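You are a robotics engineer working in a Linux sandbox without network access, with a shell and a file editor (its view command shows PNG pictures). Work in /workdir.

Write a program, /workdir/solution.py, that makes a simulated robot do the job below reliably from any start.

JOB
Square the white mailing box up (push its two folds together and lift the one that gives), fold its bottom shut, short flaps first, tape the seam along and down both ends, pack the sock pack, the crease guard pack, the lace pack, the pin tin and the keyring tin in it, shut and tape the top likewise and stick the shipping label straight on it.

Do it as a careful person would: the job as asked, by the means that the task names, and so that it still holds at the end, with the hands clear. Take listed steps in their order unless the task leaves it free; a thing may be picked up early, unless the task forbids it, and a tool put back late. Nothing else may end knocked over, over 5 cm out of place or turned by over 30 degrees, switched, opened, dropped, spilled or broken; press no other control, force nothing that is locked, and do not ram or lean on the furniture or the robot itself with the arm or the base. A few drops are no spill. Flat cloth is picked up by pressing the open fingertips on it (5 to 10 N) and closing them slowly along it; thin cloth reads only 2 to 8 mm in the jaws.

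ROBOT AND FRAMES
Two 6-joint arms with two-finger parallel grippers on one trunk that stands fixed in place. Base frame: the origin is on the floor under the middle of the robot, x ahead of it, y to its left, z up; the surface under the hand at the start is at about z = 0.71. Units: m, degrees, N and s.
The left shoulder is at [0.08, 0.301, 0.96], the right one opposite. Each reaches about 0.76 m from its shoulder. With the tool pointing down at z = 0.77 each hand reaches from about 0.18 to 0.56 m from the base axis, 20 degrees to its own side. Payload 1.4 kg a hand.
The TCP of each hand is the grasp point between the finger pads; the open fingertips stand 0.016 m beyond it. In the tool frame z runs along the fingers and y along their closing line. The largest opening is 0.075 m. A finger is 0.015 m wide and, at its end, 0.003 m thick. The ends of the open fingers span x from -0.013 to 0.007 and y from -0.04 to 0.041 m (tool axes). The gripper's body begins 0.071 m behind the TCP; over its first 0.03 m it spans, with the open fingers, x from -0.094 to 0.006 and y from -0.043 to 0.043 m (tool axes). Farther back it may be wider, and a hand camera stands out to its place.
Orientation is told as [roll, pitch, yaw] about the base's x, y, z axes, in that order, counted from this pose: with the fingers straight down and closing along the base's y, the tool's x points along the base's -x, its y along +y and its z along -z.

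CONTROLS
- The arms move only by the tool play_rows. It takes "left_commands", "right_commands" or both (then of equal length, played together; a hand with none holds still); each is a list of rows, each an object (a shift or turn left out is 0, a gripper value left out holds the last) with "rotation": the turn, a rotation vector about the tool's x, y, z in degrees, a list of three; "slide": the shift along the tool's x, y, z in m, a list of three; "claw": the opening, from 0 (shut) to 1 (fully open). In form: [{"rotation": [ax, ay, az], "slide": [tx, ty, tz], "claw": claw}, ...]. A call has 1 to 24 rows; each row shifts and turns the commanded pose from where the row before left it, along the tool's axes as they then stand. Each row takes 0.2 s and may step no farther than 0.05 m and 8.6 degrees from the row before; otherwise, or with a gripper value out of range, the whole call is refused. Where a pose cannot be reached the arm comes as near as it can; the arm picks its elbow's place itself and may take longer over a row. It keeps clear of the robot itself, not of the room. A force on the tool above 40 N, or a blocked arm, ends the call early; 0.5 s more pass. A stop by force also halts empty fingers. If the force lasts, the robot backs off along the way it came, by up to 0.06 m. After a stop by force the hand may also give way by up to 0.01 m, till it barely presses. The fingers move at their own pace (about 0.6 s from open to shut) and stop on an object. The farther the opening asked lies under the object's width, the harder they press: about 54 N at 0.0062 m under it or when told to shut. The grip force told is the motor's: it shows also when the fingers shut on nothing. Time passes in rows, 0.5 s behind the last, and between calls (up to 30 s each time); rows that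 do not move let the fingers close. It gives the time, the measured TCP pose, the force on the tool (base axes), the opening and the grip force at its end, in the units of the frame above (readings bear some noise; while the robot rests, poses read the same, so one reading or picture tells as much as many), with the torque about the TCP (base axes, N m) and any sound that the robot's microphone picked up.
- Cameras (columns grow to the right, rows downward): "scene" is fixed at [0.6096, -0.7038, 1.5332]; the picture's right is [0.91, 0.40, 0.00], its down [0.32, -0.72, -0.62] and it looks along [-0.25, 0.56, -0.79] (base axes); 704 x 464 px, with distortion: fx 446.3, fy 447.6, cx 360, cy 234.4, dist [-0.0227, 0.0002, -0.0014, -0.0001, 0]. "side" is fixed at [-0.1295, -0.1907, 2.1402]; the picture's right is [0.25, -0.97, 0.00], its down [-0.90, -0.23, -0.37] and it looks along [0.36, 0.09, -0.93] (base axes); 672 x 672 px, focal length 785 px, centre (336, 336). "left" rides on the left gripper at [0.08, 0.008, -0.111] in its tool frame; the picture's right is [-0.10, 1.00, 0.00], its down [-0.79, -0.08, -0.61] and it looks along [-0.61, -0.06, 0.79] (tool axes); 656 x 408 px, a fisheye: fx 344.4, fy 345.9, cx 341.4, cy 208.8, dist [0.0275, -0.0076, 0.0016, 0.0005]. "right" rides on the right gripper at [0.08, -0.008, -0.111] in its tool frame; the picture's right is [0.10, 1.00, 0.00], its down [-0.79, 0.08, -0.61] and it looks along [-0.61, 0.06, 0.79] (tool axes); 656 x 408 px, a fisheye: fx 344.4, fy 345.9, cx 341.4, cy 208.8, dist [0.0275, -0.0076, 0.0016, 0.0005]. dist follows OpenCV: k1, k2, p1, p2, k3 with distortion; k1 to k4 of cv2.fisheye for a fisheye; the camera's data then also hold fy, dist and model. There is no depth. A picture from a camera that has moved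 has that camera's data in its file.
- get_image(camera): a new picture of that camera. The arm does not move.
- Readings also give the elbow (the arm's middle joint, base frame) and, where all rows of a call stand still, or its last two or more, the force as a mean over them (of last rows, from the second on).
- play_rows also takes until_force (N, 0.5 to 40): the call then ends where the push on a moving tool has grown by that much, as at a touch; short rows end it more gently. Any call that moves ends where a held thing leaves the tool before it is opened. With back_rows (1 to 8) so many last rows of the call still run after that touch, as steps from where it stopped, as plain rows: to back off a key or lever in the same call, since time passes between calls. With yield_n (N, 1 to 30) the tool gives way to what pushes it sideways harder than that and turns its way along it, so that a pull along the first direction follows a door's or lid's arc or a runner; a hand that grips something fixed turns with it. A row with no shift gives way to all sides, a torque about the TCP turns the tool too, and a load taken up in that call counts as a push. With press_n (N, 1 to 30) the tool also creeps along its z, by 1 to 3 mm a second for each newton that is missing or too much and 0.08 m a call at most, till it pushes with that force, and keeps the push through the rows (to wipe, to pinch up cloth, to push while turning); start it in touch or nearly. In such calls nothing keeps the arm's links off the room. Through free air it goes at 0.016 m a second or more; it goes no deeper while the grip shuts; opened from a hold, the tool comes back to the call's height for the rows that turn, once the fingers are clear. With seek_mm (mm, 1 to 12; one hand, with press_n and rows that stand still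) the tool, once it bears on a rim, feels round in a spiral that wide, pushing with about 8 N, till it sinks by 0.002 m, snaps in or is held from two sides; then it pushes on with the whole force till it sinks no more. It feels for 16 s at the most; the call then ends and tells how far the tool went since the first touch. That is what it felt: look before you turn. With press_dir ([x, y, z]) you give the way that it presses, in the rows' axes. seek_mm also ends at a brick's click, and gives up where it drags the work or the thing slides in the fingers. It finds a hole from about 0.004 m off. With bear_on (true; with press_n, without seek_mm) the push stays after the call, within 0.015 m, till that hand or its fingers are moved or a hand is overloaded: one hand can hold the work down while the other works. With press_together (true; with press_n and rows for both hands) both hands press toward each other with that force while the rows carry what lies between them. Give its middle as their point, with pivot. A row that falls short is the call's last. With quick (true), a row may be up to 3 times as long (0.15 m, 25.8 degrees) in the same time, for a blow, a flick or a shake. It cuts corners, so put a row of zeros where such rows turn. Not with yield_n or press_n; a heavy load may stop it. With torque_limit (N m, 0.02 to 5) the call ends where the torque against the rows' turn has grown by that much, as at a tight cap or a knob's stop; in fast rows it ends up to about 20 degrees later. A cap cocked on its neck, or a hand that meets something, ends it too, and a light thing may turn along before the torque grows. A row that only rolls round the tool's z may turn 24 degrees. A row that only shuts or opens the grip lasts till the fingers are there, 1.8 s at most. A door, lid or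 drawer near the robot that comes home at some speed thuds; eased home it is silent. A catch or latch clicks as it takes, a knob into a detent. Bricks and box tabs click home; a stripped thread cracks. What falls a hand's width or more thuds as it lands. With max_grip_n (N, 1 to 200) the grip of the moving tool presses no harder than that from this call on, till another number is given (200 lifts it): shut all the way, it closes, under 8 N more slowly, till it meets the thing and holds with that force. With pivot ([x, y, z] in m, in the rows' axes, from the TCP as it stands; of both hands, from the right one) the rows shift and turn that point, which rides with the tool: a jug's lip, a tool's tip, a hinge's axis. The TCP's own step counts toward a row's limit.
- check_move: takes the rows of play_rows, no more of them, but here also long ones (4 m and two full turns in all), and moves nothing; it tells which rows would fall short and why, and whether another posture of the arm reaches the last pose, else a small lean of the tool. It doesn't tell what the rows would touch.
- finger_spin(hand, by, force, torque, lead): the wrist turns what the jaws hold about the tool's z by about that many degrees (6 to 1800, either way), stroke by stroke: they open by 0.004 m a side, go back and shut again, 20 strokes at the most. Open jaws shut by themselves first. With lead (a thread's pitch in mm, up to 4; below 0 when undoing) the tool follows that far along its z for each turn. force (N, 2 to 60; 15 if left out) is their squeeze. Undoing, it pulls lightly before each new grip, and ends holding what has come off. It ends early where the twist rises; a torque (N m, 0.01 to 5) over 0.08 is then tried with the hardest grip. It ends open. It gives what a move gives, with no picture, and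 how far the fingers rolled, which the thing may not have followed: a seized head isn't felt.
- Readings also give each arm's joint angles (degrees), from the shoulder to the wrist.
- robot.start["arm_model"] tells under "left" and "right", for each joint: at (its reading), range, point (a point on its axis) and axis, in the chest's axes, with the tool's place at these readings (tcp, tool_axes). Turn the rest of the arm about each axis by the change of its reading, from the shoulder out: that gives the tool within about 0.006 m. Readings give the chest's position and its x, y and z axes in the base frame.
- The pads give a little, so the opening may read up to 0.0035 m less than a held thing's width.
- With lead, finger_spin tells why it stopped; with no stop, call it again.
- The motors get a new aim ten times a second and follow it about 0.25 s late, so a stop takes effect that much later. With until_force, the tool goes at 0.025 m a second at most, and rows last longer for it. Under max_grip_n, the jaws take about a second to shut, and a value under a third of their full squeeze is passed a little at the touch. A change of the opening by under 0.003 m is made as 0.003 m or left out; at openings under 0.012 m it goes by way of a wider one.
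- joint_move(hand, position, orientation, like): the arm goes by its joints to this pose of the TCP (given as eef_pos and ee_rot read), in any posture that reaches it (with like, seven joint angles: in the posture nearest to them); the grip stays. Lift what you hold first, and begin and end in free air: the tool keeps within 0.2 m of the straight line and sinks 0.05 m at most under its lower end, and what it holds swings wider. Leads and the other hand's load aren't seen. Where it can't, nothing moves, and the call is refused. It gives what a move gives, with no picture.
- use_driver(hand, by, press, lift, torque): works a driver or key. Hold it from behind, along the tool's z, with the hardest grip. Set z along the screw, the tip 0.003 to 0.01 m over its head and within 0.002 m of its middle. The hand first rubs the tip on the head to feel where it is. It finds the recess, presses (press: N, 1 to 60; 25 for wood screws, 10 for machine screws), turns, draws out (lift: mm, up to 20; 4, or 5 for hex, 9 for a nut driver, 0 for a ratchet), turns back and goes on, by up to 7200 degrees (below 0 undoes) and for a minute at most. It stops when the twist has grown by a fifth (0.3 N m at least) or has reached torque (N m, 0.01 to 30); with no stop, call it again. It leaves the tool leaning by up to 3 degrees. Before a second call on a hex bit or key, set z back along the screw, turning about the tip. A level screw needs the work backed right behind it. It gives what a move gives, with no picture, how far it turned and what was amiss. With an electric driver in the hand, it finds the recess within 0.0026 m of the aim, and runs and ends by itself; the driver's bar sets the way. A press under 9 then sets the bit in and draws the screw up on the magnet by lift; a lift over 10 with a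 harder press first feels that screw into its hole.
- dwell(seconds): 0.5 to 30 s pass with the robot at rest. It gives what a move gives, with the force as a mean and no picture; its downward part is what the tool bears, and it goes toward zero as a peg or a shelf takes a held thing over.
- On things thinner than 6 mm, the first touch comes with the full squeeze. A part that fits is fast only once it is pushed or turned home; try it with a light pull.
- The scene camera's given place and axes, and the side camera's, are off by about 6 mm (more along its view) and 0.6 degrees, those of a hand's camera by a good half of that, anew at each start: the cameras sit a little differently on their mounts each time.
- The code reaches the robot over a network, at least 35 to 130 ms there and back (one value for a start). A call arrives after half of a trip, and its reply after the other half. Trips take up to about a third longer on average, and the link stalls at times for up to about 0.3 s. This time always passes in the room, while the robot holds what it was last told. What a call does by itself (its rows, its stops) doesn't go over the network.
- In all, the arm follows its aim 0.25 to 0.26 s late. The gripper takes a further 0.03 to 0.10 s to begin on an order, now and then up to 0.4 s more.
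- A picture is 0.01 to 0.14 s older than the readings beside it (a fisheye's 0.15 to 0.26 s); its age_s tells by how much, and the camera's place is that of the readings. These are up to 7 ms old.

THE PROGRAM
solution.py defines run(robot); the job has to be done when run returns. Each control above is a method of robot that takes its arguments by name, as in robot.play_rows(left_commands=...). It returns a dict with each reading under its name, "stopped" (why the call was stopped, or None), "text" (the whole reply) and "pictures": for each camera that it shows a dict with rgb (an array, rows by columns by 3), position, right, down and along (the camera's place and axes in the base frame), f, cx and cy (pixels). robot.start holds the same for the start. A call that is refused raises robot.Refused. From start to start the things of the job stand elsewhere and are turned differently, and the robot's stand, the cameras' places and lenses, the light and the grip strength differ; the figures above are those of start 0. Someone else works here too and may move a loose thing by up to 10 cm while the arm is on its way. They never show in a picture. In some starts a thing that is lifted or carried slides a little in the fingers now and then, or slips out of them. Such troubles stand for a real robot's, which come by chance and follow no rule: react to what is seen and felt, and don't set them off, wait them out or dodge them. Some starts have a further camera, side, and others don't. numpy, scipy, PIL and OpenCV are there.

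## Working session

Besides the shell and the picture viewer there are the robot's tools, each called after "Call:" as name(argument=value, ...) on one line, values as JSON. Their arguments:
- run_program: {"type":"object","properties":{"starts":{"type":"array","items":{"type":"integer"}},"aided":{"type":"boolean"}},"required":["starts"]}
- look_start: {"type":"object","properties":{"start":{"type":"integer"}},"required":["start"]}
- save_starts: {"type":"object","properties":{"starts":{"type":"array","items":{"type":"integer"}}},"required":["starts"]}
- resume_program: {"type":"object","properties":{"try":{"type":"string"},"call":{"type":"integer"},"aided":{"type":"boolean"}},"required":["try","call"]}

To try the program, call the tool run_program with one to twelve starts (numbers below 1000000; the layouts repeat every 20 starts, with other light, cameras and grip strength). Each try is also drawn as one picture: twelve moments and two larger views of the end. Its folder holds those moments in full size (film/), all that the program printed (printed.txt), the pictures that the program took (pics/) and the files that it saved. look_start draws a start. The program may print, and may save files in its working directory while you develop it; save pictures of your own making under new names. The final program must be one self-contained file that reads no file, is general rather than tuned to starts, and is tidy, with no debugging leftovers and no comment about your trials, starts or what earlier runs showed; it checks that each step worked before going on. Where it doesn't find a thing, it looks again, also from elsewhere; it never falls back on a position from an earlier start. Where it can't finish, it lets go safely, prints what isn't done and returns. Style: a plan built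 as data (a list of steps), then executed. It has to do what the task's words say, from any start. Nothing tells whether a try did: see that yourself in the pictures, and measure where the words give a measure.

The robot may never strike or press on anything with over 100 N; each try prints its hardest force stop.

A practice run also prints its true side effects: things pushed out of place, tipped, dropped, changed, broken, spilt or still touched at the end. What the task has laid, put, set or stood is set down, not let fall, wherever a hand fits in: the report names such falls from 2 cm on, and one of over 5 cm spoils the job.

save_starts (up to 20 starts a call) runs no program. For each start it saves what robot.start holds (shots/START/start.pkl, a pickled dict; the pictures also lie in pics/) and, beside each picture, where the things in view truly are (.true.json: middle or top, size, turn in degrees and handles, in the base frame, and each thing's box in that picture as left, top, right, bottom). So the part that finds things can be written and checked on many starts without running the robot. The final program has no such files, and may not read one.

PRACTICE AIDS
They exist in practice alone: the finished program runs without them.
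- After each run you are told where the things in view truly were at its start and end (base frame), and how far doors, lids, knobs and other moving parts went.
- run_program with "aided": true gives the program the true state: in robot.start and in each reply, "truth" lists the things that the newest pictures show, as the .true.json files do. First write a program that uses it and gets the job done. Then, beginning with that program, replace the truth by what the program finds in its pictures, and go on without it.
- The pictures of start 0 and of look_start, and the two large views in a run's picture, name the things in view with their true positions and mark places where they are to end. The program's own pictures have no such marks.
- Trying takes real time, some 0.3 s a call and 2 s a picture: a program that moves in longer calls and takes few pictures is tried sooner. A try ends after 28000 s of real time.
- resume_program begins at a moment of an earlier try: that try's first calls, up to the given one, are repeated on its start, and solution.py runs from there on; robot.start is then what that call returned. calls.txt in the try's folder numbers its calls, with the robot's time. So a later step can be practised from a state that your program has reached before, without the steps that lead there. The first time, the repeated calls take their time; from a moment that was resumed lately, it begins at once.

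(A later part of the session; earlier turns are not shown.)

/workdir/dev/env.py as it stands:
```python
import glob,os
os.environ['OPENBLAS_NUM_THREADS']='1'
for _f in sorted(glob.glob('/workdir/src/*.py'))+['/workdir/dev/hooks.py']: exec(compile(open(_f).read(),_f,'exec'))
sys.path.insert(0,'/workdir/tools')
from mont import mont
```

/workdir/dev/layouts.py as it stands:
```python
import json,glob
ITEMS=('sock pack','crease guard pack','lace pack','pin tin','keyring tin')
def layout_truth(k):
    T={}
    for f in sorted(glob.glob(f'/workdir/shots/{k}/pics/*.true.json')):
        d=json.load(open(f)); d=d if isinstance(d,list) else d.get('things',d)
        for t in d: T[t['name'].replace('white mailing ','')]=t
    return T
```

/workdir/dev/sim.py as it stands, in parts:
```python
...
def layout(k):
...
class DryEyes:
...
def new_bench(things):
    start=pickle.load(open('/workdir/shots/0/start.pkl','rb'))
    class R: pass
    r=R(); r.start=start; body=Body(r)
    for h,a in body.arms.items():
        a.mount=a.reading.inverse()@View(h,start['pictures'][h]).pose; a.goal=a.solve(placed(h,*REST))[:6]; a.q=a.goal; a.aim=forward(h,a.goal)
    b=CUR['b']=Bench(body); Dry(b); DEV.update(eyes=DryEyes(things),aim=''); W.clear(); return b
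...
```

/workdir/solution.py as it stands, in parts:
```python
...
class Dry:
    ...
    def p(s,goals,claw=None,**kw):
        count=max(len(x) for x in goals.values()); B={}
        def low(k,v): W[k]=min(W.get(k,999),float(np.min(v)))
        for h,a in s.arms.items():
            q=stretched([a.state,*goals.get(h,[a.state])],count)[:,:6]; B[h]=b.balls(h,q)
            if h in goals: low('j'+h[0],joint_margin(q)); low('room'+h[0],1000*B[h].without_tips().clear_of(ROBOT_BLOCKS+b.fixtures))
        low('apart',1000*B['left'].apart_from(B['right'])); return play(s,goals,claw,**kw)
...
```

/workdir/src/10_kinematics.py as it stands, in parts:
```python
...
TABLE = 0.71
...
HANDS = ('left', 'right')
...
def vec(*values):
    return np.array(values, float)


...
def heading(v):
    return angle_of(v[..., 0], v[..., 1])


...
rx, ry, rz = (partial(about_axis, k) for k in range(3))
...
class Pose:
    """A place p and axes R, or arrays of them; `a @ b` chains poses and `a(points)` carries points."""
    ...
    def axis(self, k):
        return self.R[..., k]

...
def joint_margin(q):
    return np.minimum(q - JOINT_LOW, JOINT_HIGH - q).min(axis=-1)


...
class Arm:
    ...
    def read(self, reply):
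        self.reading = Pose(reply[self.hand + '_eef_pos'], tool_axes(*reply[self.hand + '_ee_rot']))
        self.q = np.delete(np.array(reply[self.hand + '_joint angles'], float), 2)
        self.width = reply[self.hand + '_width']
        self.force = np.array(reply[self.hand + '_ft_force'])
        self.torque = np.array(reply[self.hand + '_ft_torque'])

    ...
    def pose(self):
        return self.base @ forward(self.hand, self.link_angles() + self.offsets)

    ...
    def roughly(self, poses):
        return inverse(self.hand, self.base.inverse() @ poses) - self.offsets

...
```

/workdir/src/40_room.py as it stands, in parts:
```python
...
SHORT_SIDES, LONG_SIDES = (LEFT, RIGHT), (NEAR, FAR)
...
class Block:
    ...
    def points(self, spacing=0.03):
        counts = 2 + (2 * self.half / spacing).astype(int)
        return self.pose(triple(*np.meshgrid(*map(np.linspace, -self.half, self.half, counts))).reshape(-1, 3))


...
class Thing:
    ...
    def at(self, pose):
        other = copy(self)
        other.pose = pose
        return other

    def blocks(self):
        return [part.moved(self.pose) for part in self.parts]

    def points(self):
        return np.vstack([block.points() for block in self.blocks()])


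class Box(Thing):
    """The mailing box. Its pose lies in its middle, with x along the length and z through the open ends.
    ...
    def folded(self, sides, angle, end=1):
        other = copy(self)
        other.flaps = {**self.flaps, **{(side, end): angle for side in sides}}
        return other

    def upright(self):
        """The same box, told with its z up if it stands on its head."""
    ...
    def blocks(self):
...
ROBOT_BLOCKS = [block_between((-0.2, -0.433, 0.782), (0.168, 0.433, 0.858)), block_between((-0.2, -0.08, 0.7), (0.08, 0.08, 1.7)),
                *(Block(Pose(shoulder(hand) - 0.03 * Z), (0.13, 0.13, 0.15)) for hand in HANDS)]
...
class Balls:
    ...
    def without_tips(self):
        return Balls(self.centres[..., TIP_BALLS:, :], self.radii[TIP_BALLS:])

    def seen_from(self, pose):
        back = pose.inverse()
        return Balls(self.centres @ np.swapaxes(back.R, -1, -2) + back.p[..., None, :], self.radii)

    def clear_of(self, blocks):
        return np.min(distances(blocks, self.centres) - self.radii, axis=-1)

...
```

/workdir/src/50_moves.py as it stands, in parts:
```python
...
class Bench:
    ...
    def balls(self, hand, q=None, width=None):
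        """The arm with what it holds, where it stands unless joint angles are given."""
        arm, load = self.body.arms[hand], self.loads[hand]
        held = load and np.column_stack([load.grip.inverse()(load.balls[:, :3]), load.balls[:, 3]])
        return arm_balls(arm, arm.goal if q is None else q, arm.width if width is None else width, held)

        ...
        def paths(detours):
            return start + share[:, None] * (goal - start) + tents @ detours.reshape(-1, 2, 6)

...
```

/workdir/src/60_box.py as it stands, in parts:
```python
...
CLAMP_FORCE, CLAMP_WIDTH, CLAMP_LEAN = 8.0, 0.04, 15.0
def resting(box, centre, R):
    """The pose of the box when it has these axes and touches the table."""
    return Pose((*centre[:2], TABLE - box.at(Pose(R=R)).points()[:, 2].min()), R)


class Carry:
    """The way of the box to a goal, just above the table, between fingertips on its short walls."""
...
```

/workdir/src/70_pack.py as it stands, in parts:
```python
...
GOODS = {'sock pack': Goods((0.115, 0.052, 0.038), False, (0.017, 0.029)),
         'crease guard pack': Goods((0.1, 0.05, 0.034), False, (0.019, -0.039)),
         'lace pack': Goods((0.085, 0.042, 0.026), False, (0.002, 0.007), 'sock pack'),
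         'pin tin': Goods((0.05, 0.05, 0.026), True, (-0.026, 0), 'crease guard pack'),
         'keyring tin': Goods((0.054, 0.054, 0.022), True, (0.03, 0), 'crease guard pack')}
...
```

```bash
cd /workdir; cat src/65_tape.py src/62_flaps.py
```

```text
# ---------------------------------------------------------------- the tape gun

# The gun's axes: the origin is in the middle of the roll, x points from the handle to the head, z is up when it lies.
ROLLER, ROLLER_RADIUS, BLADE = vec(0.105, -0.0608, 0), 0.012, vec(0.094, -0.034, 0)
GUN_CENTRE, GUN_WEIGHT = vec(-0.01, -0.012, 0), 4.3
GUN_GRIPS = {'right': Pose((-0.1, -0.028, 0), tool_axes(0, 10, 0)), 'left': Pose((-0.172, -0.028, 0), tool_axes(0, -60, 0) @ rz(180))}
GUN_BALLS = np.array([(0.03 * cos(a), 0.03 * sin(a), 0, 0.03) for a in range(0, 360, 60)]
                     + [(0.1, -0.055, z, 0.018) for z in (-0.012, 0.012)] + [(0.07, -0.045, 0, 0.025)])
GUN_PARTS = [block_between((-0.054, -0.054, -0.029), (0.054, 0.054, 0.028)), block_between((-0.19, -0.04, -0.029), (-0.05, -0.016, 0.017)),
             block_between((0.05, -0.075, -0.029), (0.12, -0.02, 0.028))]


def grip_handle(bench, hand, pose):
    body = bench.body
    body.settle([hand])
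    body.move({hand: pose}, step=0.015)
    body.grip([hand], 0)
    if not 0.016 < body.arms[hand].width < 0.027:
        raise Failed('the handle of the tape gun is not in the hand')
    bench.load(OTHER[hand], None)
    bench.load(hand, Load(GUN, GUN_GRIPS[hand], 0.023, GUN_BALLS, GUN_WEIGHT, GUN_CENTRE, ROLLER))


def take_gun(bench):
    find(bench, GUN)
    grip = bench.things[GUN].pose @ GUN_GRIPS['right']
    bench.travel({'right': grip @ Pose(-0.06 * Z)}, claw=0.05)
    confirm(bench, GUN)
    grip_handle(bench, 'right', grip)
    bench.body.move({'right': grip.shifted(0.09 * Z)}, step=0.012)
    bench.keep_hold('right')


def put_gun_back(bench):
    body, grip = bench.body, bench.homes[GUN] @ bench.loads['right'].grip
    bench.travel({'right': grip.shifted(0.09 * Z)})
    body.move({'right': grip.shifted(0.012 * Z)}, step=0.015)
    body.settle(['right'], 0.003)
    body.move({'right': grip}, step=0.004)
    bench.load('right', None)
    bench.things[GUN] = bench.things[GUN].at(bench.homes[GUN])
    body.stay(['right'], rest=2)
    body.grip(['right'], 0.05)
    body.move({'right': grip @ Pose(-0.07 * Z)}, step=0.015)


def meeting_place(bench):
    """A pose of the gun, in free air, in which both hands can hold its handle."""
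    blocks = bench.obstacles()

    def poses(rows):
        return Pose(rows[..., :3], rz(rows[..., 3]) @ ry(rows[..., 4]) @ rx(rows[..., 5]))

    def score(rows):
        gun, margins = poses(rows[:, None]), []
        for hand in HANDS:
            q = bench.body.arms[hand].roughly(gun @ GUN_GRIPS[hand] @ Pose([0 * Z, -0.06 * Z]))
            margins += [joint_margin(q) / 20, bench.balls(hand, q, 0.05).clear_of(blocks) / 0.05]
        return np.minimum(np.min(margins, axis=(0, 2)), 1) + sin(rows[:, 4]) / 10

    best, margin = search(score, (0.3, -0.25, 0.95, -180, -30, -180), (0.6, 0.25, 1.25, 180, 80, 180), count=400)
    note('meet', best, margin) #DEV
    return poses(best)


def pass_gun(bench, taker):
    body, giver, gun = bench.body, OTHER[taker], meeting_place(bench)
    grip = gun @ GUN_GRIPS[taker]
    bench.retire([taker])
    bench.travel({giver: gun @ bench.loads[giver].grip})
    bench.travel({taker: grip @ Pose(-0.06 * Z)}, claw=0.06)
    body.settle([giver])
    note('offered', look=1) #DEV
    grip_handle(bench, taker, grip)
    body.stay(HANDS, claw={giver: 0.06, taker: 0}, rest=4)
    body.move({giver: body.goal(giver) @ Pose(-0.06 * Z)}, step=0.015)
    bench.keep_hold(taker)
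    bench.retire([giver])


def fetch_gun(bench):
    """Only the right hand reaches the gun, and only the left one can pull it along the seam."""
    if not bench.holder(GUN):
        take_gun(bench)
    pass_gun(bench, 'left')


def return_gun(bench):
    if bench.holder(GUN) == 'left':
        pass_gun(bench, 'right')
    if not bench.holder(GUN):
        take_gun(bench)
    put_gun_back(bench)


def gun_is_home(bench):
    return not bench.holder(GUN) and is_near(bench.things[GUN].pose, bench.homes[GUN], 0.03, 12)


# A leg of a stroke: how far the roller is to the left of the box's middle and above its flaps, by what angle the handle
# goes ahead, and the push to the left and upward. The roller rounds the edges in the air, where a push would throw it off.
END, ON_END, ON_TOP = LENGTH / 2 + CARD, LENGTH / 2 + CARD + ROLLER_RADIUS, ROLLER_RADIUS
DOWN_THE_LEFT_END = [(END, ON_TOP + 0.008, 47, 0, 0), (ON_END + 0.008, 0.006, 52, 0, 0), (ON_END + 0.008, -0.008, 57, 0, 0),
                     (ON_END, -0.008, 57, -0.5, 0)] + [(ON_END, -depth, 57, -4.8, 0) for depth in (0.008, 0.026, 0.044)]
CUTTING = [(ON_END, -0.046, lead, -3.5, 0) for lead in (49, 42, 36, 31)]


def along_the_top(start):
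    stops = between(start, END - 0.012, 0.028)
    return ([(start, ON_TOP + 0.01, 43, 0, 0), (start, ON_TOP, 43, 0, -0.5)] + [(along, ON_TOP, 44, 0, -5) for along in stops]
            + [(stops[-1], ON_TOP, 45, 0, -0.5)])


def taping(box, along, up, lead):
    """The pose of the left hand that holds the gun so."""
    axes = np.column_stack([-Z, -X, Y]) @ rz(lead)
    return box.pose @ Pose(triple(along, 0, DECK + up), axes) @ Pose(-ROLLER) @ GUN_GRIPS['left']


def roll_along(bench, legs, until=None):
    """Run the roller through legs, or till a sound is heard, and steer it along the seam. Gives the leg with that sound.

    The right hand, which bears on the box, pushes back."""
    body, box, arm = bench.body, bench.box, bench.body.arms['left']
    inside, hold, bearing = box.pose.inverse(), body.goal('right'), body.arms['right'].push[2] * Z
    for leg in legs:
        aside = inside(arm.target(arm.contact))[1] - 0.6 * inside(arm.pose(arm.contact))[1]
        path = straight(body.goal('left'), taping(box, *leg[:3]).shifted(aside * box.pose.axis(1)), 0.008, least=4)
        pushes = stretched([arm.push, leg[3] * box.pose.axis(0) + leg[4] * Z], len(path))
        body.must(body.follow({'left': path, 'right': [hold] * len(path)}, {'left': pushes, 'right': bearing - pushes * (1, 1, 0)}, rest=1))
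        note('leg', *(np.array(leg) * (1000, 1000, 1, 1, 1)).round(1), ((inside(arm.pose(arm.contact)) - DECK * Z) * 1000).round(), body.heard, verbose=1) #DEV
        if np.linalg.norm(arm.miss) > 0.03:
            raise Failed('the tape gun ran off the box')
        if until and until in body.heard:
            return leg


def finish_strip(bench, start):
    """Lay tape on the top and down the left end, and cut it there by tipping the blade onto it."""
    roll_along(bench, along_the_top(start) + DOWN_THE_LEFT_END)
    cut = roll_along(bench, CUTTING, until='snap')
    roll_along(bench, [(*(cut or CUTTING[-1])[:3], 0, 0), (ON_END + 0.03, -0.04, 40, 0, 0)])
    bench.body.withdraw({'right': 0.04 * Z})
    if not cut:
        raise Failed('the tape was not cut')


def tack_seam(bench):
    """A short strip keeps the flaps shut, so that the right hand can leave the seam to the gun."""
    press_seam(bench, 0.065)
    bench.travel({'left': taping(bench.box, 0.08, ON_TOP + 0.025, 43)})
    bench.body.settle(['left'], 0.003)
    finish_strip(bench, 0.08)


def tape_seam(bench):
    """One strip from down the right end to down the left one. Only a steep gun gets its roller onto the right end."""
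    body, box = bench.body, bench.box
    along, toward = box.pose.axis(0), box.pose.axis(1)
    lead = next((a for a in range(16, 30) if joint_margin(body.arms['left'].roughly(taping(box, -ON_END - 0.015, -0.02, a))) > 5), 30)
    depth = np.interp(lead, (20, 30), (0.028, 0.015))
    onto = [(-ON_END, rise - depth, lead, push, 0) for rise, push in ((0, 0.5), (0, 3.5), (0.002, 4.5), (0.005, 5.2), (0.008, 5.8), (0.011, 6.4))]
    over = [(-ON_END, -0.005, lead + 3, 0.5, 0), (-ON_END - 0.002, ON_TOP, lead + 9, 0, 0), (-END, ON_TOP + 0.009, 39, 0, 0)]
    gun = bench.balls('left', body.arms['left'].roughly(taping(box, *np.transpose(onto[:1] + over + along_the_top(-0.1)[:6])[:3])))
    spot = partial(touching, box.pose((-0.084, 0.072, DECK)), -Z)
    bearing = spot(bench.posture('right', spot, [box], leaning(toward - 0.3 * along, 16, -along - 0.2 * toward), (6, 8, 25), others=gun))
    bench.retire(['right'])
    bench.travel({'left': taping(box, -ON_END - 0.03, -0.015, lead + 6)})
    bench.travel({'right': bearing.shifted(0.025 * Z)}, claw=0)
    confirm(bench, 'box')
    body.move({'left': taping(box, -ON_END - 0.012, -depth, lead)}, step=0.01)
    body.settle(HANDS, 0.003)
    body.move({'right': bearing}, step=0.008)
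    body.move({'right': bearing}, {'right': -17 * Z}, rest=1)
    stuck = roll_along(bench, onto, until='rip')
    if not stuck:
        raise Failed('the tape did not stick to the right end')
    roll_along(bench, [(-ON_END, -0.005, lead + 3, stuck[3], 0)] + over)
    finish_strip(bench, 0.02 - END)


# ---------------------------------------------------------------- folding the flaps

FLAP_SET, OVER_BEND, TUCK = 0.61, 153.0, 50.0
SEAM_WIDTH, SEAM_FORCE = 0.046, 13.0


def leaning(toward, angle, camera):
    """Tool axes of a hand that points down and leans toward a side, with its camera on a given side."""
    return axes_from(-Z * cos(angle) - unit(toward) * sin(angle), camera)


def between(first, last, step):
    return np.linspace(first, last, int(np.max(np.abs(np.subtract(last, first))) / step) + 2)


class Sweep(NamedTuple):
    """Shut fingertips that follow an upper flap round its crease, `aside` from the flap's middle."""
    box: Box
    side: tuple
    axes: np.ndarray
    aside: np.ndarray = 0 * Z

    def inward(self, angles):
        return -self.box.flap(self.side, 1, angles).axis(1)

    def poses(self, angles, gap=0.0):
        spot = self.box.flap(self.side, 1, angles)((0, CARD / 2 + gap, 0.068)) + self.aside
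        return touching(spot, self.inward(angles), self.axes)

    def reached(self, tool):
        angles = np.arange(-90.0, 170.0)
        return angles[np.argmin(np.linalg.norm(self.poses(angles)(TIP) - tool(TIP), axis=-1))]


def sweep_flaps(body, sweeps, limits, force):
    """Push flaps, one for each hand, to their limits, evenly so that the light box stays where it is.

    A hand that lags gets more force and no farther aim, since its fingertips would slide down to the crease."""
    aims = {hand: sweep.box.flaps[sweep.side, 1] for hand, sweep in sweeps.items()}
    starts, forces = dict(aims), dict.fromkeys(sweeps, force)
    body.move({hand: sweep.poses(aims[hand]) for hand, sweep in sweeps.items()}, step=0.008)
    for _ in range(36):
        reached = {hand: sweep.reached(body.pose(hand)) for hand, sweep in sweeps.items()}
        note('sweep', *aims.values(), '|', *reached.values(), '|', *forces.values(), verbose=1) #DEV
        behind = min((angle - starts[hand] for hand, angle in reached.items() if angle < limits[hand] - 4), default=None)
        if behind is None:
            return
        paths, pushes = {}, {}
        for hand, sweep in sweeps.items():
            forces[hand] = np.clip(forces[hand] + np.clip((aims[hand] - reached[hand] - 2) / 5, -1, 1), force / 2, 2.2 * force)
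            angles = np.linspace(aims[hand], np.clip(starts[hand] + behind + (10 if behind < 55 else 22), aims[hand], limits[hand]), 4)[1:]
            paths[hand], aims[hand] = sweep.poses(angles), angles[-1]
            pushes[hand] = times(forces[hand] * np.clip((angles - starts[hand]) / 15, 0, 1), sweep.inward(angles))
        body.must(body.follow(paths, pushes))
    raise Failed('a flap is jammed')


def crease_flaps(bench, sweeps, limits, force):
    """Fold two opposite flaps in, hold them until their creases take a set, and let them spring back."""
    body = bench.body
    bench.travel({hand: sweep.poses(bench.box.flaps[sweep.side, 1], 0.02) for hand, sweep in sweeps.items()}, claw=0)
    confirm(bench, 'box')
    body.settle(HANDS, 0.003)
    sweep_flaps(body, sweeps, limits, force)
    body.call('dwell', seconds=10)
    clear = {hand: FLAP_SET * limit - 10 for hand, limit in limits.items()}
    body.follow({hand: sweep.poses(between(limits[hand], clear[hand], 10), 0.004) for hand, sweep in sweeps.items()})
    body.move({hand: sweep.poses(clear[hand], 0.02) for hand, sweep in sweeps.items()})
    for hand, sweep in sweeps.items():
        bench.box = bench.box.folded([sweep.side], FLAP_SET * (limits[hand] - 3))


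def fold_short_flaps(left_limit, bench):
    """Bent far enough into the box, a short flap comes back to lie flat."""
    outward = {hand: SIDE[hand] * bench.box.pose.axis(0) for hand in HANDS}
    sweeps = {hand: Sweep(bench.box, side, leaning(outward[hand], 30, outward[hand])) for hand, side in zip(HANDS, SHORT_SIDES)}
    crease_flaps(bench, sweeps, {'left': left_limit, 'right': OVER_BEND}, 3.5)


def fold_long_flaps(bench):
    along, toward = bench.box.pose.axis(0), bench.box.pose.axis(1)
    sweeps = {'left': Sweep(bench.box, NEAR, leaning(along + 0.6 * toward, 36, along)),
              'right': Sweep(bench.box, FAR, leaning(-along - 0.25 * toward, 36, -along))}
    crease_flaps(bench, sweeps, dict.fromkeys(HANDS, 88.0), 6.0)


def pinched(box, angles, axes):
    """The right hand's pose on the right corner of the far flap; `axes` count from the flap's."""
    return box.flap(FAR, 1, angles) @ Pose((LENGTH / 2 - 0.022, 0, FLAP - 0.016), axes)


def tuck_far_flap(bench):
    """Turn the far flap over the left short one, which the left hand holds flat; from then on it keeps that flap down.

    A push with one hand would send the box away, so the right hand pinches the flap and turns it."""
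    body, box = bench.body, bench.box
    angles, along = np.linspace(0, TUCK, 4), box.pose.axis(0)
    boxes = [box.folded([FAR], angle) for angle in angles]
    axes = bench.posture('right', partial(pinched, box, angles), boxes, axes_from(vec(-sin(35), 0, -cos(35)), X), (25, 0, 0), 0.01)
    short, grip = Sweep(box, LEFT, leaning(along, 30, along), 0.025 * box.pose.axis(1)), pinched(box, 0.0, axes)
    bench.travel({'right': grip @ Pose(-0.045 * Z), 'left': short.poses(box.flaps[LEFT, 1], 0.025)}, claw={'left': 0, 'right': 0.03})
    confirm(bench, 'box')
    body.settle(['right'])
    body.move({'right': grip}, step=0.012)
    body.grip(['right'], 0)
    sweep_flaps(body, {'left': short}, {'left': 98.0}, 3.5)
    body.must(body.follow({'right': pinched(box, between(0, TUCK, 4), axes)}, {'right': -3 * Z}, rest=2))
    body.call('dwell', seconds=8)
    body.follow({'right': pinched(box, between(TUCK, FLAP_SET * TUCK, 5), axes)})
    body.grip(['right'], 0.02)
    body.move({'left': short.poses(90.0, 0.05), 'right': body.goal('right') @ Pose(-0.05 * Z)}, step=0.012)
    bench.box = box.folded([LEFT], 86.0).folded([FAR], FLAP_SET * TUCK)


def press_seam(bench, place):
    """With one finger on each long flap, the right hand presses both shut, `place` to the right of the middle."""
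    body, box = bench.body, bench.box
    outward = -box.pose.axis(0)
    shut = touching(box.pose((-place, 0, DECK)), -Z, leaning(outward, 14, outward))
    bench.travel({'right': shut.shifted(0.07 * Z)}, claw=0.066)
    confirm(bench, 'box')
    body.settle(['right'])
    body.move({'right': shut.shifted(0.04 * Z)}, step=0.01)
    body.move({'right': shut.shifted(0.022 * Z)}, {'right': -SEAM_FORCE / 2 * Z}, step=0.005, claw=SEAM_WIDTH)
    body.move({'right': shut}, {'right': -SEAM_FORCE * Z}, step=0.005, rest=2)
    bench.box = box.folded(LONG_SIDES, 90.0)


def flaps_are_past(sides, angle, bench):
    return all(bench.box.flaps[side, 1] > angle for side in sides)
```

```bash
cd /workdir; cat src/55_square.py; cat > dev/t10.py <<'E'
exec(open('/workdir/dev/sim.py').read())
for k in range(20):
    th=layout(k); b=new_bench(th); b.things.update(th)
    g=th[GUN].pose; pb=th[BOARDS[0]]; wb=th[BOARDS[1]]
    print(k,'edge %.2f'%th['table'].pose.p[0],'leaf %.2f'%th['leaflet'].pose.p[0],'gun %.3f %.3f %.0f'%(*g.p[:2],heading(g.axis(0))),'gun ymax %.3f'%th[GUN].points()[:,1].max(),'work ymax %.3f'%wb.points()[:,1].max(),'prize ymin %.3f'%pb.points()[:,1].min(),'goods ymin %.3f'%min(th[n].points()[:,1].min() for n in GOODS),'box %.3f %.3f %.0f'%(*th['box'].pose.p[:2],heading(th['box'].pose.axis(0))))
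E
python3 dev/t10.py
```

```text
# ---------------------------------------------------------------- squaring the flat box up

def tip_at(point, R):
    return Pose(point - rotated(R, TIP), R)


def lying(x, y, angle):
    """The pose of the flat box whose length has this heading."""
    return Pose(triple(x, y, TABLE + 0.0065), rz(angle) @ rx(90))


def flat_spot(bench):
    """Where the flat box is best squared: between the boards, and with room to rise between the robot and the leaflet."""
    boards = [block for name in BOARDS for block in bench.things[name].blocks()]
    leaflet, edge = bench.things['leaflet'].blocks(), bench.things['table'].pose.p[0]
    outline = Box(Pose(), 178).points()
    fingers = vec(1, 0, 0) * (LENGTH + WIDTH + 0.03) / 2 * np.array([[1], [-1]])
    risen = Box(Pose((WIDTH / 2, WIDTH / 2, 0))).points()

    def score(rows):
        poses = lying(*rows.T[..., None])
        flat, up = poses(np.vstack([outline, fingers])) * (1, 1, 0) + TABLE * Z, poses(risen)
        room = np.minimum(distances(boards + leaflet, flat).min(axis=1), distances(ROBOT_BLOCKS + leaflet, up).min(axis=1) + 0.006)
        x, y, angle = rows.T
        facing = 90 + angle_of(x - 0.06, y + WIDTH / 2) / 2
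        return np.minimum(room / 0.012, 1) - 4 * np.abs(x - max(0.35, edge + 0.1)) - 3 * np.abs(y + 0.1) - np.abs(angle - facing) / 60

    return lying(*search(score, (0.27, -0.22, 82), (0.47, 0.1, 100), count=60)[0])


def is_near(pose, goal, distance, angle):
    return np.linalg.norm((pose.p - goal.p)[:2]) < distance and abs(wrap(heading(pose.axis(0)) - heading(goal.axis(0)))) < angle


def flat_box_is_placed(bench):
    return bench.box.corner < 170 or is_near(bench.box.pose, flat_spot(bench), 0.009, 2.5)


def drag_box(bench):
    """Slide the flat box over the table under the fingertips of both hands."""
    body, start, goal = bench.body, bench.box.pose, flat_spot(bench)
    ahead = np.clip(0.37 - (start.p[0] + goal.p[0]) / 2, -0.1, 0.1)
    way = [start, *straight(start, goal, 0.008, 2, least=4)]
    paths = {hand: [tip_at(pose((0.11 * SIDE[hand], 0.002, ahead)), rz(heading(pose.axis(0)) - 90) @ tool_axes(-8 * SIDE[hand]))
                    for pose in way] for hand in HANDS}
    bench.travel({hand: path[0].shifted(0.04 * Z) for hand, path in paths.items()}, claw=0)
    confirm(bench, 'box')
    body.move({hand: path[0] for hand, path in paths.items()}, step=0.012)
    body.move({hand: path[0] for hand, path in paths.items()}, dict.fromkeys(HANDS, -5 * Z))
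    body.must(body.follow(paths, {hand: 2 * unit(path[-1].p - path[0].p + 1e-6) - 5 * Z for hand, path in paths.items()}, rest=1))
    for _ in range(2):
        body.stay(HANDS, rest=1)
        body.move({hand: body.goal(hand).shifted(-body.arms[hand].miss * (1, 1, 0)) for hand in HANDS},
                  {hand: body.arms[hand].push for hand in HANDS}, step=0.005, rest=1)
    body.withdraw(dict.fromkeys(HANDS, 0.04 * Z))
    bench.box = bench.box.at(goal)


class Folds:
    """The ground plan of the lying box: the origin is under the fold that stays down, y points away from the other."""

    def __init__(self, box):
        along = unit(box.pose.axis(0) * (1, 1, 0))
        corner = box.wall(FAR)[0].p + LENGTH / 2 * along
        self.frame = Pose((*corner[:2], TABLE), rz(heading(along) - 90))

    def slide(self, by):
        self.frame = self.frame @ Pose(by * Y)

    def box(self, angle):
        """The box whose walls have come up by this angle."""
        centre = (self.rising(angle) + (0, CARD)) / 2
        return Box(self.frame @ Pose((0, *centre), rz(90) @ rx(90)), 180 - angle)

    def tool(self, y, z, tilt):
        """Shut fingers whose inner edge is at this place, the hand leaning to the left by `tilt`."""
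        R = tool_axes(-tilt)
        edge = -0.003 * R[:, 1] * (1 if y > -0.05 else -1)
        return self.frame @ tip_at(vec(0, y, z) - edge, R)

    def stop(self, tilt):
        """The left fingertips, standing on the table against the fold that stays down."""
        return self.tool(0, 0.006 * sin(tilt), tilt)

    def force(self, y, z):
        return self.frame.R @ vec(0, y, z)

    @staticmethod
    def rising(angle):
        """Where the fold that gives is, when its wall has come up by this angle."""
        return vec(-LENGTH - WIDTH * cos(angle), CARD + WIDTH * sin(angle))

    @staticmethod
    def tilts(angle):
        return np.interp(angle, (40, 100), (30, 52)), np.interp(angle, (20, 90), (-35, -22))


def tip_gap(body):
    return np.linalg.norm(body.pose('left')(TIP) - body.pose('right')(TIP))


def squeeze_folds(body, folds, far, force, tilts, **options):
    way = unit(vec(0, CARD) - far)
    push = {'left': folds.force(-force * way[0], -3), 'right': folds.force(*force * way)}
    body.must(body.move({'left': folds.stop(tilts[0]), 'right': folds.tool(*far, tilts[1])}, push, step=0.008, swing=3, **options))


def part_folds(bench, folds, height):
    """Push the folds together, lifting the one that gives, until the walls part.

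    The fingertips' edges must bear on the middle of the folds: on the outer corners they would hold the box shut."""
    body, span = bench.body, LENGTH + WIDTH
    beside = partial(folds.tool, -span - 0.014)
    bench.travel({'left': folds.stop(30).shifted(0.05 * Z), 'right': beside(0.05, 0)}, claw=0)
    confirm(bench, 'box')
    body.move({'left': folds.stop(30).shifted(0.012 * Z), 'right': beside(0.012, 0)})
    body.settle(HANDS)
    body.move({'left': folds.stop(30), 'right': beside(0, 0)}, dict.fromkeys(HANDS, -3 * Z), step=0.005, rest=1)
    height += np.clip(body.pose('right')(TIP)[2] - TABLE, -0.003, 0.003)
    note('touch', body.pose('left')(TIP)[2] - TABLE - 0.0015, body.pose('right')(TIP)[2] - TABLE) #DEV
    body.move({'right': beside(height, 0)}, step=0.005)
    body.settle(['right'], 0.0007)
    body.move({'right': folds.tool(-span, height, 0)}, step=0.004)
    squeeze_folds(body, folds, vec(-span, height), 5, (30, 0), rest=1)
    lifted = vec(-span * cos(7), height + span * sin(7))
    squeeze_folds(body, folds, lifted, 6, (30, 0))
    squeeze_folds(body, folds, lifted, 7, (30, -35), rest=1)
    flat = tip_gap(body)
    for force in (11, 14, 17, 20, 23):
        squeeze_folds(body, folds, lifted, force, (30, -35), rest=3)
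        note('press', force, flat - tip_gap(body), body.arms['left'].force[1], body.arms['right'].force[1]) #DEV
        if body.arms['left'].force[1] - body.arms['right'].force[1] < 8:
            raise Failed('the fingertips slipped off the folds')
        if flat - tip_gap(body) > 0.0025:
            return
    raise Failed('the folds did not give')


def catch_folds(bench, folds, angle):
    """Put the fingertips to the folds of a box that is partly open."""
    left, right = folds.tilts(angle)
    bench.travel({'left': folds.stop(left).shifted(folds.force(0.03, 0.03)), 'right': folds.tool(*folds.rising(angle) + (-0.03, 0.01), right)}, claw=0)
    confirm(bench, 'box')
    bench.body.move({'left': folds.stop(left).shifted(folds.force(0.01, 0.004))}, step=0.012)
    bench.body.settle(HANDS)
    squeeze_folds(bench.body, folds, folds.rising(angle), 0, (left, right))


def raise_walls(body, folds, start):
    """Carry the fold that gives along its arc to well past square."""
    for angle in np.linspace(start, 108, int((108 - start) / 13) + 2)[1:]:
        squeeze_folds(body, folds, folds.rising(angle), np.interp(angle, (20, 40, 60, 100), (10, 7, 5, 4)), folds.tilts(angle))
    body.move({'right': folds.tool(*folds.rising(108), -22)}, {'right': folds.force(2, -10)}, rest=1)
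    body.move({'left': folds.tool(0.07, 0.06, 52)})
    body.move({'left': folds.tool(0.17, 0.1, 38)})


def bend_over(body, folds, seconds):
    """With the right fingertips on the risen fold, hold the walls far past square, so that the creases take a set."""
    arm = body.arms['right']
    body.follow({'right': [folds.tool(*folds.rising(angle), -22) for angle in np.arange(108, 137, 3)]}, {'right': folds.force(1.5, -10)}, rest=1)
    note('bent', (folds.frame.inverse()(arm.pose(TIP))), arm.force) #DEV
    body.call('dwell', seconds=seconds)
    folds.slide(np.clip(folds.frame.inverse()(arm.pose(TIP))[1] - folds.rising(135)[0] + 0.003, -0.03, 0.06))
    body.follow({'right': [folds.tool(*folds.rising(angle) + (0, 0.002), -22) for angle in np.arange(135, 89, -4)]})
    body.move({'right': folds.tool(*folds.rising(90) + (-0.03, 0.03), -22)})


def square_box(bench):
    folds, angle = Folds(bench.box), 180 - bench.box.corner
    folds.slide(0.006)
    if angle < 10:
        part_folds(bench, folds, (0.0095, 0.0105, 0.0085)[bench.attempt % 3])
    else:
        catch_folds(bench, folds, angle)
    bench.box = folds.box(60)
    raise_walls(bench.body, folds, max(angle, 20))
    bend_over(bench.body, folds, 16)
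    bench.box = folds.box(90)


def box_is_square(bench):
    return bench.box.corner < 98
0 edge 0.16 leaf 0.50 gun 0.400 -0.355 0 gun ymax -0.301 work ymax -0.295 prize ymin 0.200 goods ymin 0.226 box 0.335 -0.050 90
1 edge 0.16 leaf 0.50 gun 0.387 -0.435 2 gun ymax -0.379 work ymax -0.370 prize ymin 0.157 goods ymin 0.187 box 0.318 -0.083 75
2 edge 0.16 leaf 0.50 gun 0.400 -0.305 0 gun ymax -0.251 work ymax -0.245 prize ymin 0.250 goods ymin 0.276 box 0.300 0.010 84
3 edge 0.31 leaf 0.65 gun 0.550 -0.405 0 gun ymax -0.351 work ymax -0.345 prize ymin 0.173 goods ymin 0.198 box 0.485 -0.100 90
4 edge 0.16 leaf 0.50 gun 0.406 -0.307 2 gun ymax -0.251 work ymax -0.242 prize ymin 0.250 goods ymin 0.276 box 0.322 -0.042 92
5 edge 0.16 leaf 0.50 gun 0.412 -0.471 -2 gun ymax -0.415 work ymax -0.404 prize ymin 0.100 goods ymin 0.126 box 0.340 -0.194 92
6 edge 0.26 leaf 0.60 gun 0.513 -0.349 0 gun ymax -0.295 work ymax -0.289 prize ymin 0.292 goods ymin 0.323 box 0.399 0.060 96
7 edge 0.31 leaf 0.65 gun 0.540 -0.463 0 gun ymax -0.409 work ymax -0.403 prize ymin 0.091 goods ymin 0.120 box 0.470 -0.195 93
8 edge 0.16 leaf 0.50 gun 0.389 -0.348 4 gun ymax -0.291 work ymax -0.279 prize ymin 0.251 goods ymin 0.280 box 0.350 -0.012 98
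9 edge 0.26 leaf 0.60 gun 0.510 -0.325 -4 gun ymax -0.267 work ymax -0.250 prize ymin 0.233 goods ymin 0.280 box 0.424 -0.046 78
10 edge 0.21 leaf 0.55 gun 0.460 -0.487 -2 gun ymax -0.431 work ymax -0.420 prize ymin 0.100 goods ymin 0.126 box 0.374 -0.141 85
11 edge 0.31 leaf 0.65 gun 0.547 -0.362 7 gun ymax -0.301 work ymax -0.285 prize ymin 0.200 goods ymin 0.226 box 0.470 -0.046 98
12 edge 0.11 leaf 0.45 gun 0.341 -0.283 0 gun ymax -0.229 work ymax -0.223 prize ymin 0.300 goods ymin 0.326 box 0.246 0.057 100
13 edge 0.16 leaf 0.50 gun 0.398 -0.465 5 gun ymax -0.407 work ymax -0.393 prize ymin 0.095 goods ymin 0.128 box 0.366 -0.182 91
14 edge 0.16 leaf 0.50 gun 0.388 -0.432 1 gun ymax -0.377 work ymax -0.369 prize ymin 0.150 goods ymin 0.176 box 0.285 -0.076 84
15 edge 0.26 leaf 0.60 gun 0.513 -0.406 -6 gun ymax -0.347 work ymax -0.324 prize ymin 0.112 goods ymin 0.137 box 0.419 -0.123 80
16 edge 0.16 leaf 0.50 gun 0.400 -0.305 0 gun ymax -0.251 work ymax -0.245 prize ymin 0.250 goods ymin 0.276 box 0.335 0.000 90
17 edge 0.31 leaf 0.65 gun 0.567 -0.311 -5 gun ymax -0.253 work ymax -0.233 prize ymin 0.250 goods ymin 0.276 box 0.489 -0.007 96
18 edge 0.21 leaf 0.55 gun 0.450 -0.255 0 gun ymax -0.201 work ymax -0.195 prize ymin 0.300 goods ymin 0.326 box 0.385 0.050 90
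19 edge 0.21 leaf 0.55 gun 0.450 -0.255 0 gun ymax -0.201 work ymax -0.195 prize ymin 0.300 goods ymin 0.326 box 0.385 0.050 90
```

```bash
cd /workdir; cat > dev/t11.py <<'E'
exec(open('/workdir/dev/sim.py').read())
def at_spot(x,y): return Pose((x,y,TABLE),rz(90+heading(vec(x-.06,y))/2))
def states(spot):
    flat=Box(Pose()); out={}
    b=flat.at(resting(flat,spot.p,spot.R@rx(90))); out['R1']=b
    b=Box(Pose()).folded(SHORT_SIDES+LONG_SIDES,90.); b.top_end=-1; b=b.at(resting(b,spot.p,spot.R)); out['R2']=b
    out['R3']=b.at(resting(b,spot.p,spot.R@rx(90)))
    u=b.at(resting(b,spot.p,spot.R@rx(180))).upright(); out['up']=u
    return out
class Stop(Exception): pass
def stoprun(s,bench): CUR['c']=s; raise Stop
Carry.run=stoprun
def detail(b,c):
    o=''
    for h in HANDS:
        q=b.body.arms[h].roughly(c.paths[h]); B=b.balls(h,q,CLAMP_WIDTH)
        m={n:B.clear_of(t.blocks()).min()*1000 for n,t in b.things.items() if n!='box'}; m['robot']=B.clear_of(ROBOT_BLOCKS).min()*1000
        n=min(m,key=m.get); o+=' %s j%.0f %s %.0f own %.0f'%(h[0],joint_margin(q).min(),n.split()[0],m[n],1000*B.without_tips().seen_from(c.poses).clear_of(b.box.at(Pose()).blocks()).min())
    return o
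for k in map(int,sys.argv[1].split(',')):
    th=layout(k); b=new_bench(th); b.things.update(th); x=work_spot(b).p[0]; _ws=work_spot
    for y in eval(sys.argv[2]):
        spot=at_spot(x,y); work_spot=lambda bench:spot; line='%d x%.3f y%.3f'%(k,x,y)
        for n,box in states(spot).items():
            b.box=box
            try: (shift_box if n=='up' else roll_box)(b)
            except Stop: line+=' | %s %.1f'%(n,CUR['c'].margin)+(detail(b,CUR['c']) if CUR['c'].margin<.3 else '')
        print(line,flush=True)
    work_spot=_ws
E
time python3 dev/t11.py 0,18 '(-.06,-.03,0,.03,.06)' & python3 dev/t11.py 5,12 '(-.09,-.06,-.03,0,.03)' > /tmp/o2; wait; cat /tmp/o2
```

```text
0 x0.365 y-0.060 | R1 0.4 | R2 1.0 | R3 -0.7 l j12 pin 27 own 37 r j-3 tape -6 own 37 | up 0.1 l j12 pin 13 own 37 r j7 work 2 own 31
0 x0.365 y-0.030 | R1 0.6 | R2 1.0 | R3 -0.3 l j9 pin 17 own 37 r j1 tape -4 own 37 | up -0.3 l j8 prize 6 own 31 r j13 tape -4 own 31
0 x0.365 y0.000 | R1 1.0 | R2 1.0 | R3 0.1 l j11 crease 26 own 31 r j2 tape 2 own 31 | up -0.2 l j12 pin 4 own 31 r j-0 tape -2 own 34
0 x0.365 y0.030 | R1 0.8 | R2 1.0 | R3 0.4 | up -0.5 l j9 crease -7 own 33 r j8 table 14 own 31
0 x0.365 y0.060 | R1 0.7 | R2 1.0 | R3 0.2 l j3 sock 5 own 37 r j11 table 45 own 31 | up -0.4 l j8 crease -5 own 31 r j8 table 14 own 31
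18 x0.365 y-0.060 | R1 0.5 | R2 1.0 | R3 -0.6 l j12 table 45 own 37 r j-5 tape -9 own 37 | up 0.2 l j12 table 19 own 37 r j2 work 3 own 31
18 x0.365 y-0.030 | R1 0.6 | R2 1.0 | R3 -0.0 l j11 table 45 own 31 r j1 tape 1 own 31 | up -1.2 l j8 table 15 own 31 r j5 tape -16 own 31
18 x0.365 y0.000 | R1 1.0 | R2 1.0 | R3 0.1 l j11 keyring 38 own 31 r j1 tape 2 own 31 | up -1.4 l j7 prize 9 own 31 r j-1 tape -21 own 37
18 x0.365 y0.030 | R1 0.8 | R2 1.0 | R3 0.3 l j6 pin 11 own 37 r j3 tape 5 own 31 | up -0.4 l j11 pin 3 own 37 r j7 work -5 own 33
18 x0.365 y0.060 | R1 0.7 | R2 1.0 | R3 0.2 l j3 crease 6 own 37 r j4 tape 8 own 31 | up -0.1 l j1 prize 1 own 37 r j10 work 3 own 31
5 x0.365 y-0.090 | R1 0.4 | R2 1.0 | R3 -0.6 l j9 sock 17 own 31 r j-4 work -8 own 37 | up -0.1 l j3 crease 5 own 33 r j-2 tape -1 own 31
5 x0.365 y-0.060 | R1 0.7 | R2 1.0 | R3 -0.4 l j8 crease 13 own 31 r j-3 table -5 own 37 | up -0.4 l j12 crease -5 own 31 r j8 table 9 own 31
5 x0.365 y-0.030 | R1 0.8 | R2 1.0 | R3 0.6 | up -0.1 l j12 crease -1 own 31 r j7 table 13 own 31
5 x0.365 y0.000 | R1 1.0 | R2 1.0 | R3 0.7 | up -0.2 l j8 sock -2 own 31 r j12 table 19 own 37
5 x0.365 y0.030 | R1 0.8 | R2 1.0 | R3 0.6 | up -0.8 l j13 crease -12 own 37 r j12 table 19 own 37
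12 x0.340 y-0.090 | R1 -1.4 l j9 leaflet 20 own 37 r j1 label -20 own 37 | R2 -0.0 l j11 robot 28 own 32 r j-0 label 0 own 37 | R3 -1.6 l j11 leaflet 21 own 31 r j-10 label -23 own 34 | up -1.0 l j13 table 13 own 31 r j-7 label -15 own 31
12 x0.340 y-0.060 | R1 -0.1 l j11 leaflet 30 own 37 r j4 label 1 own 37 | R2 0.3 l j10 robot 28 own 32 r j3 label 5 own 37 | R3 -1.4 l j11 leaflet 27 own 31 r j-11 label -17 own 31 | up -1.6 l j8 table 12 own 31 r j7 tape -24 own 31
12 x0.340 y-0.030 | R1 0.4 | R2 1.0 | R3 -0.4 l j10 leaflet 18 own 37 r j-3 tape -5 own 31 | up -1.8 l j12 table 13 own 31 r j10 tape -27 own 32
12 x0.340 y0.000 | R1 0.9 | R2 1.0 | R3 -0.3 l j11 leaflet 21 own 31 r j-2 tape -4 own 31 | up -1.8 l j6 prize 9 own 31 r j-4 tape -25 own 33
12 x0.340 y0.030 | R1 0.9 | R2 1.0 | R3 -0.3 l j5 pin 10 own 37 r j-2 tape -4 own 31 | up -0.9 l j6 prize 11 own 31 r j-8 tape -13 own 33
real	0m35.661s
user	0m31.017s
sys	0m0.612s
```

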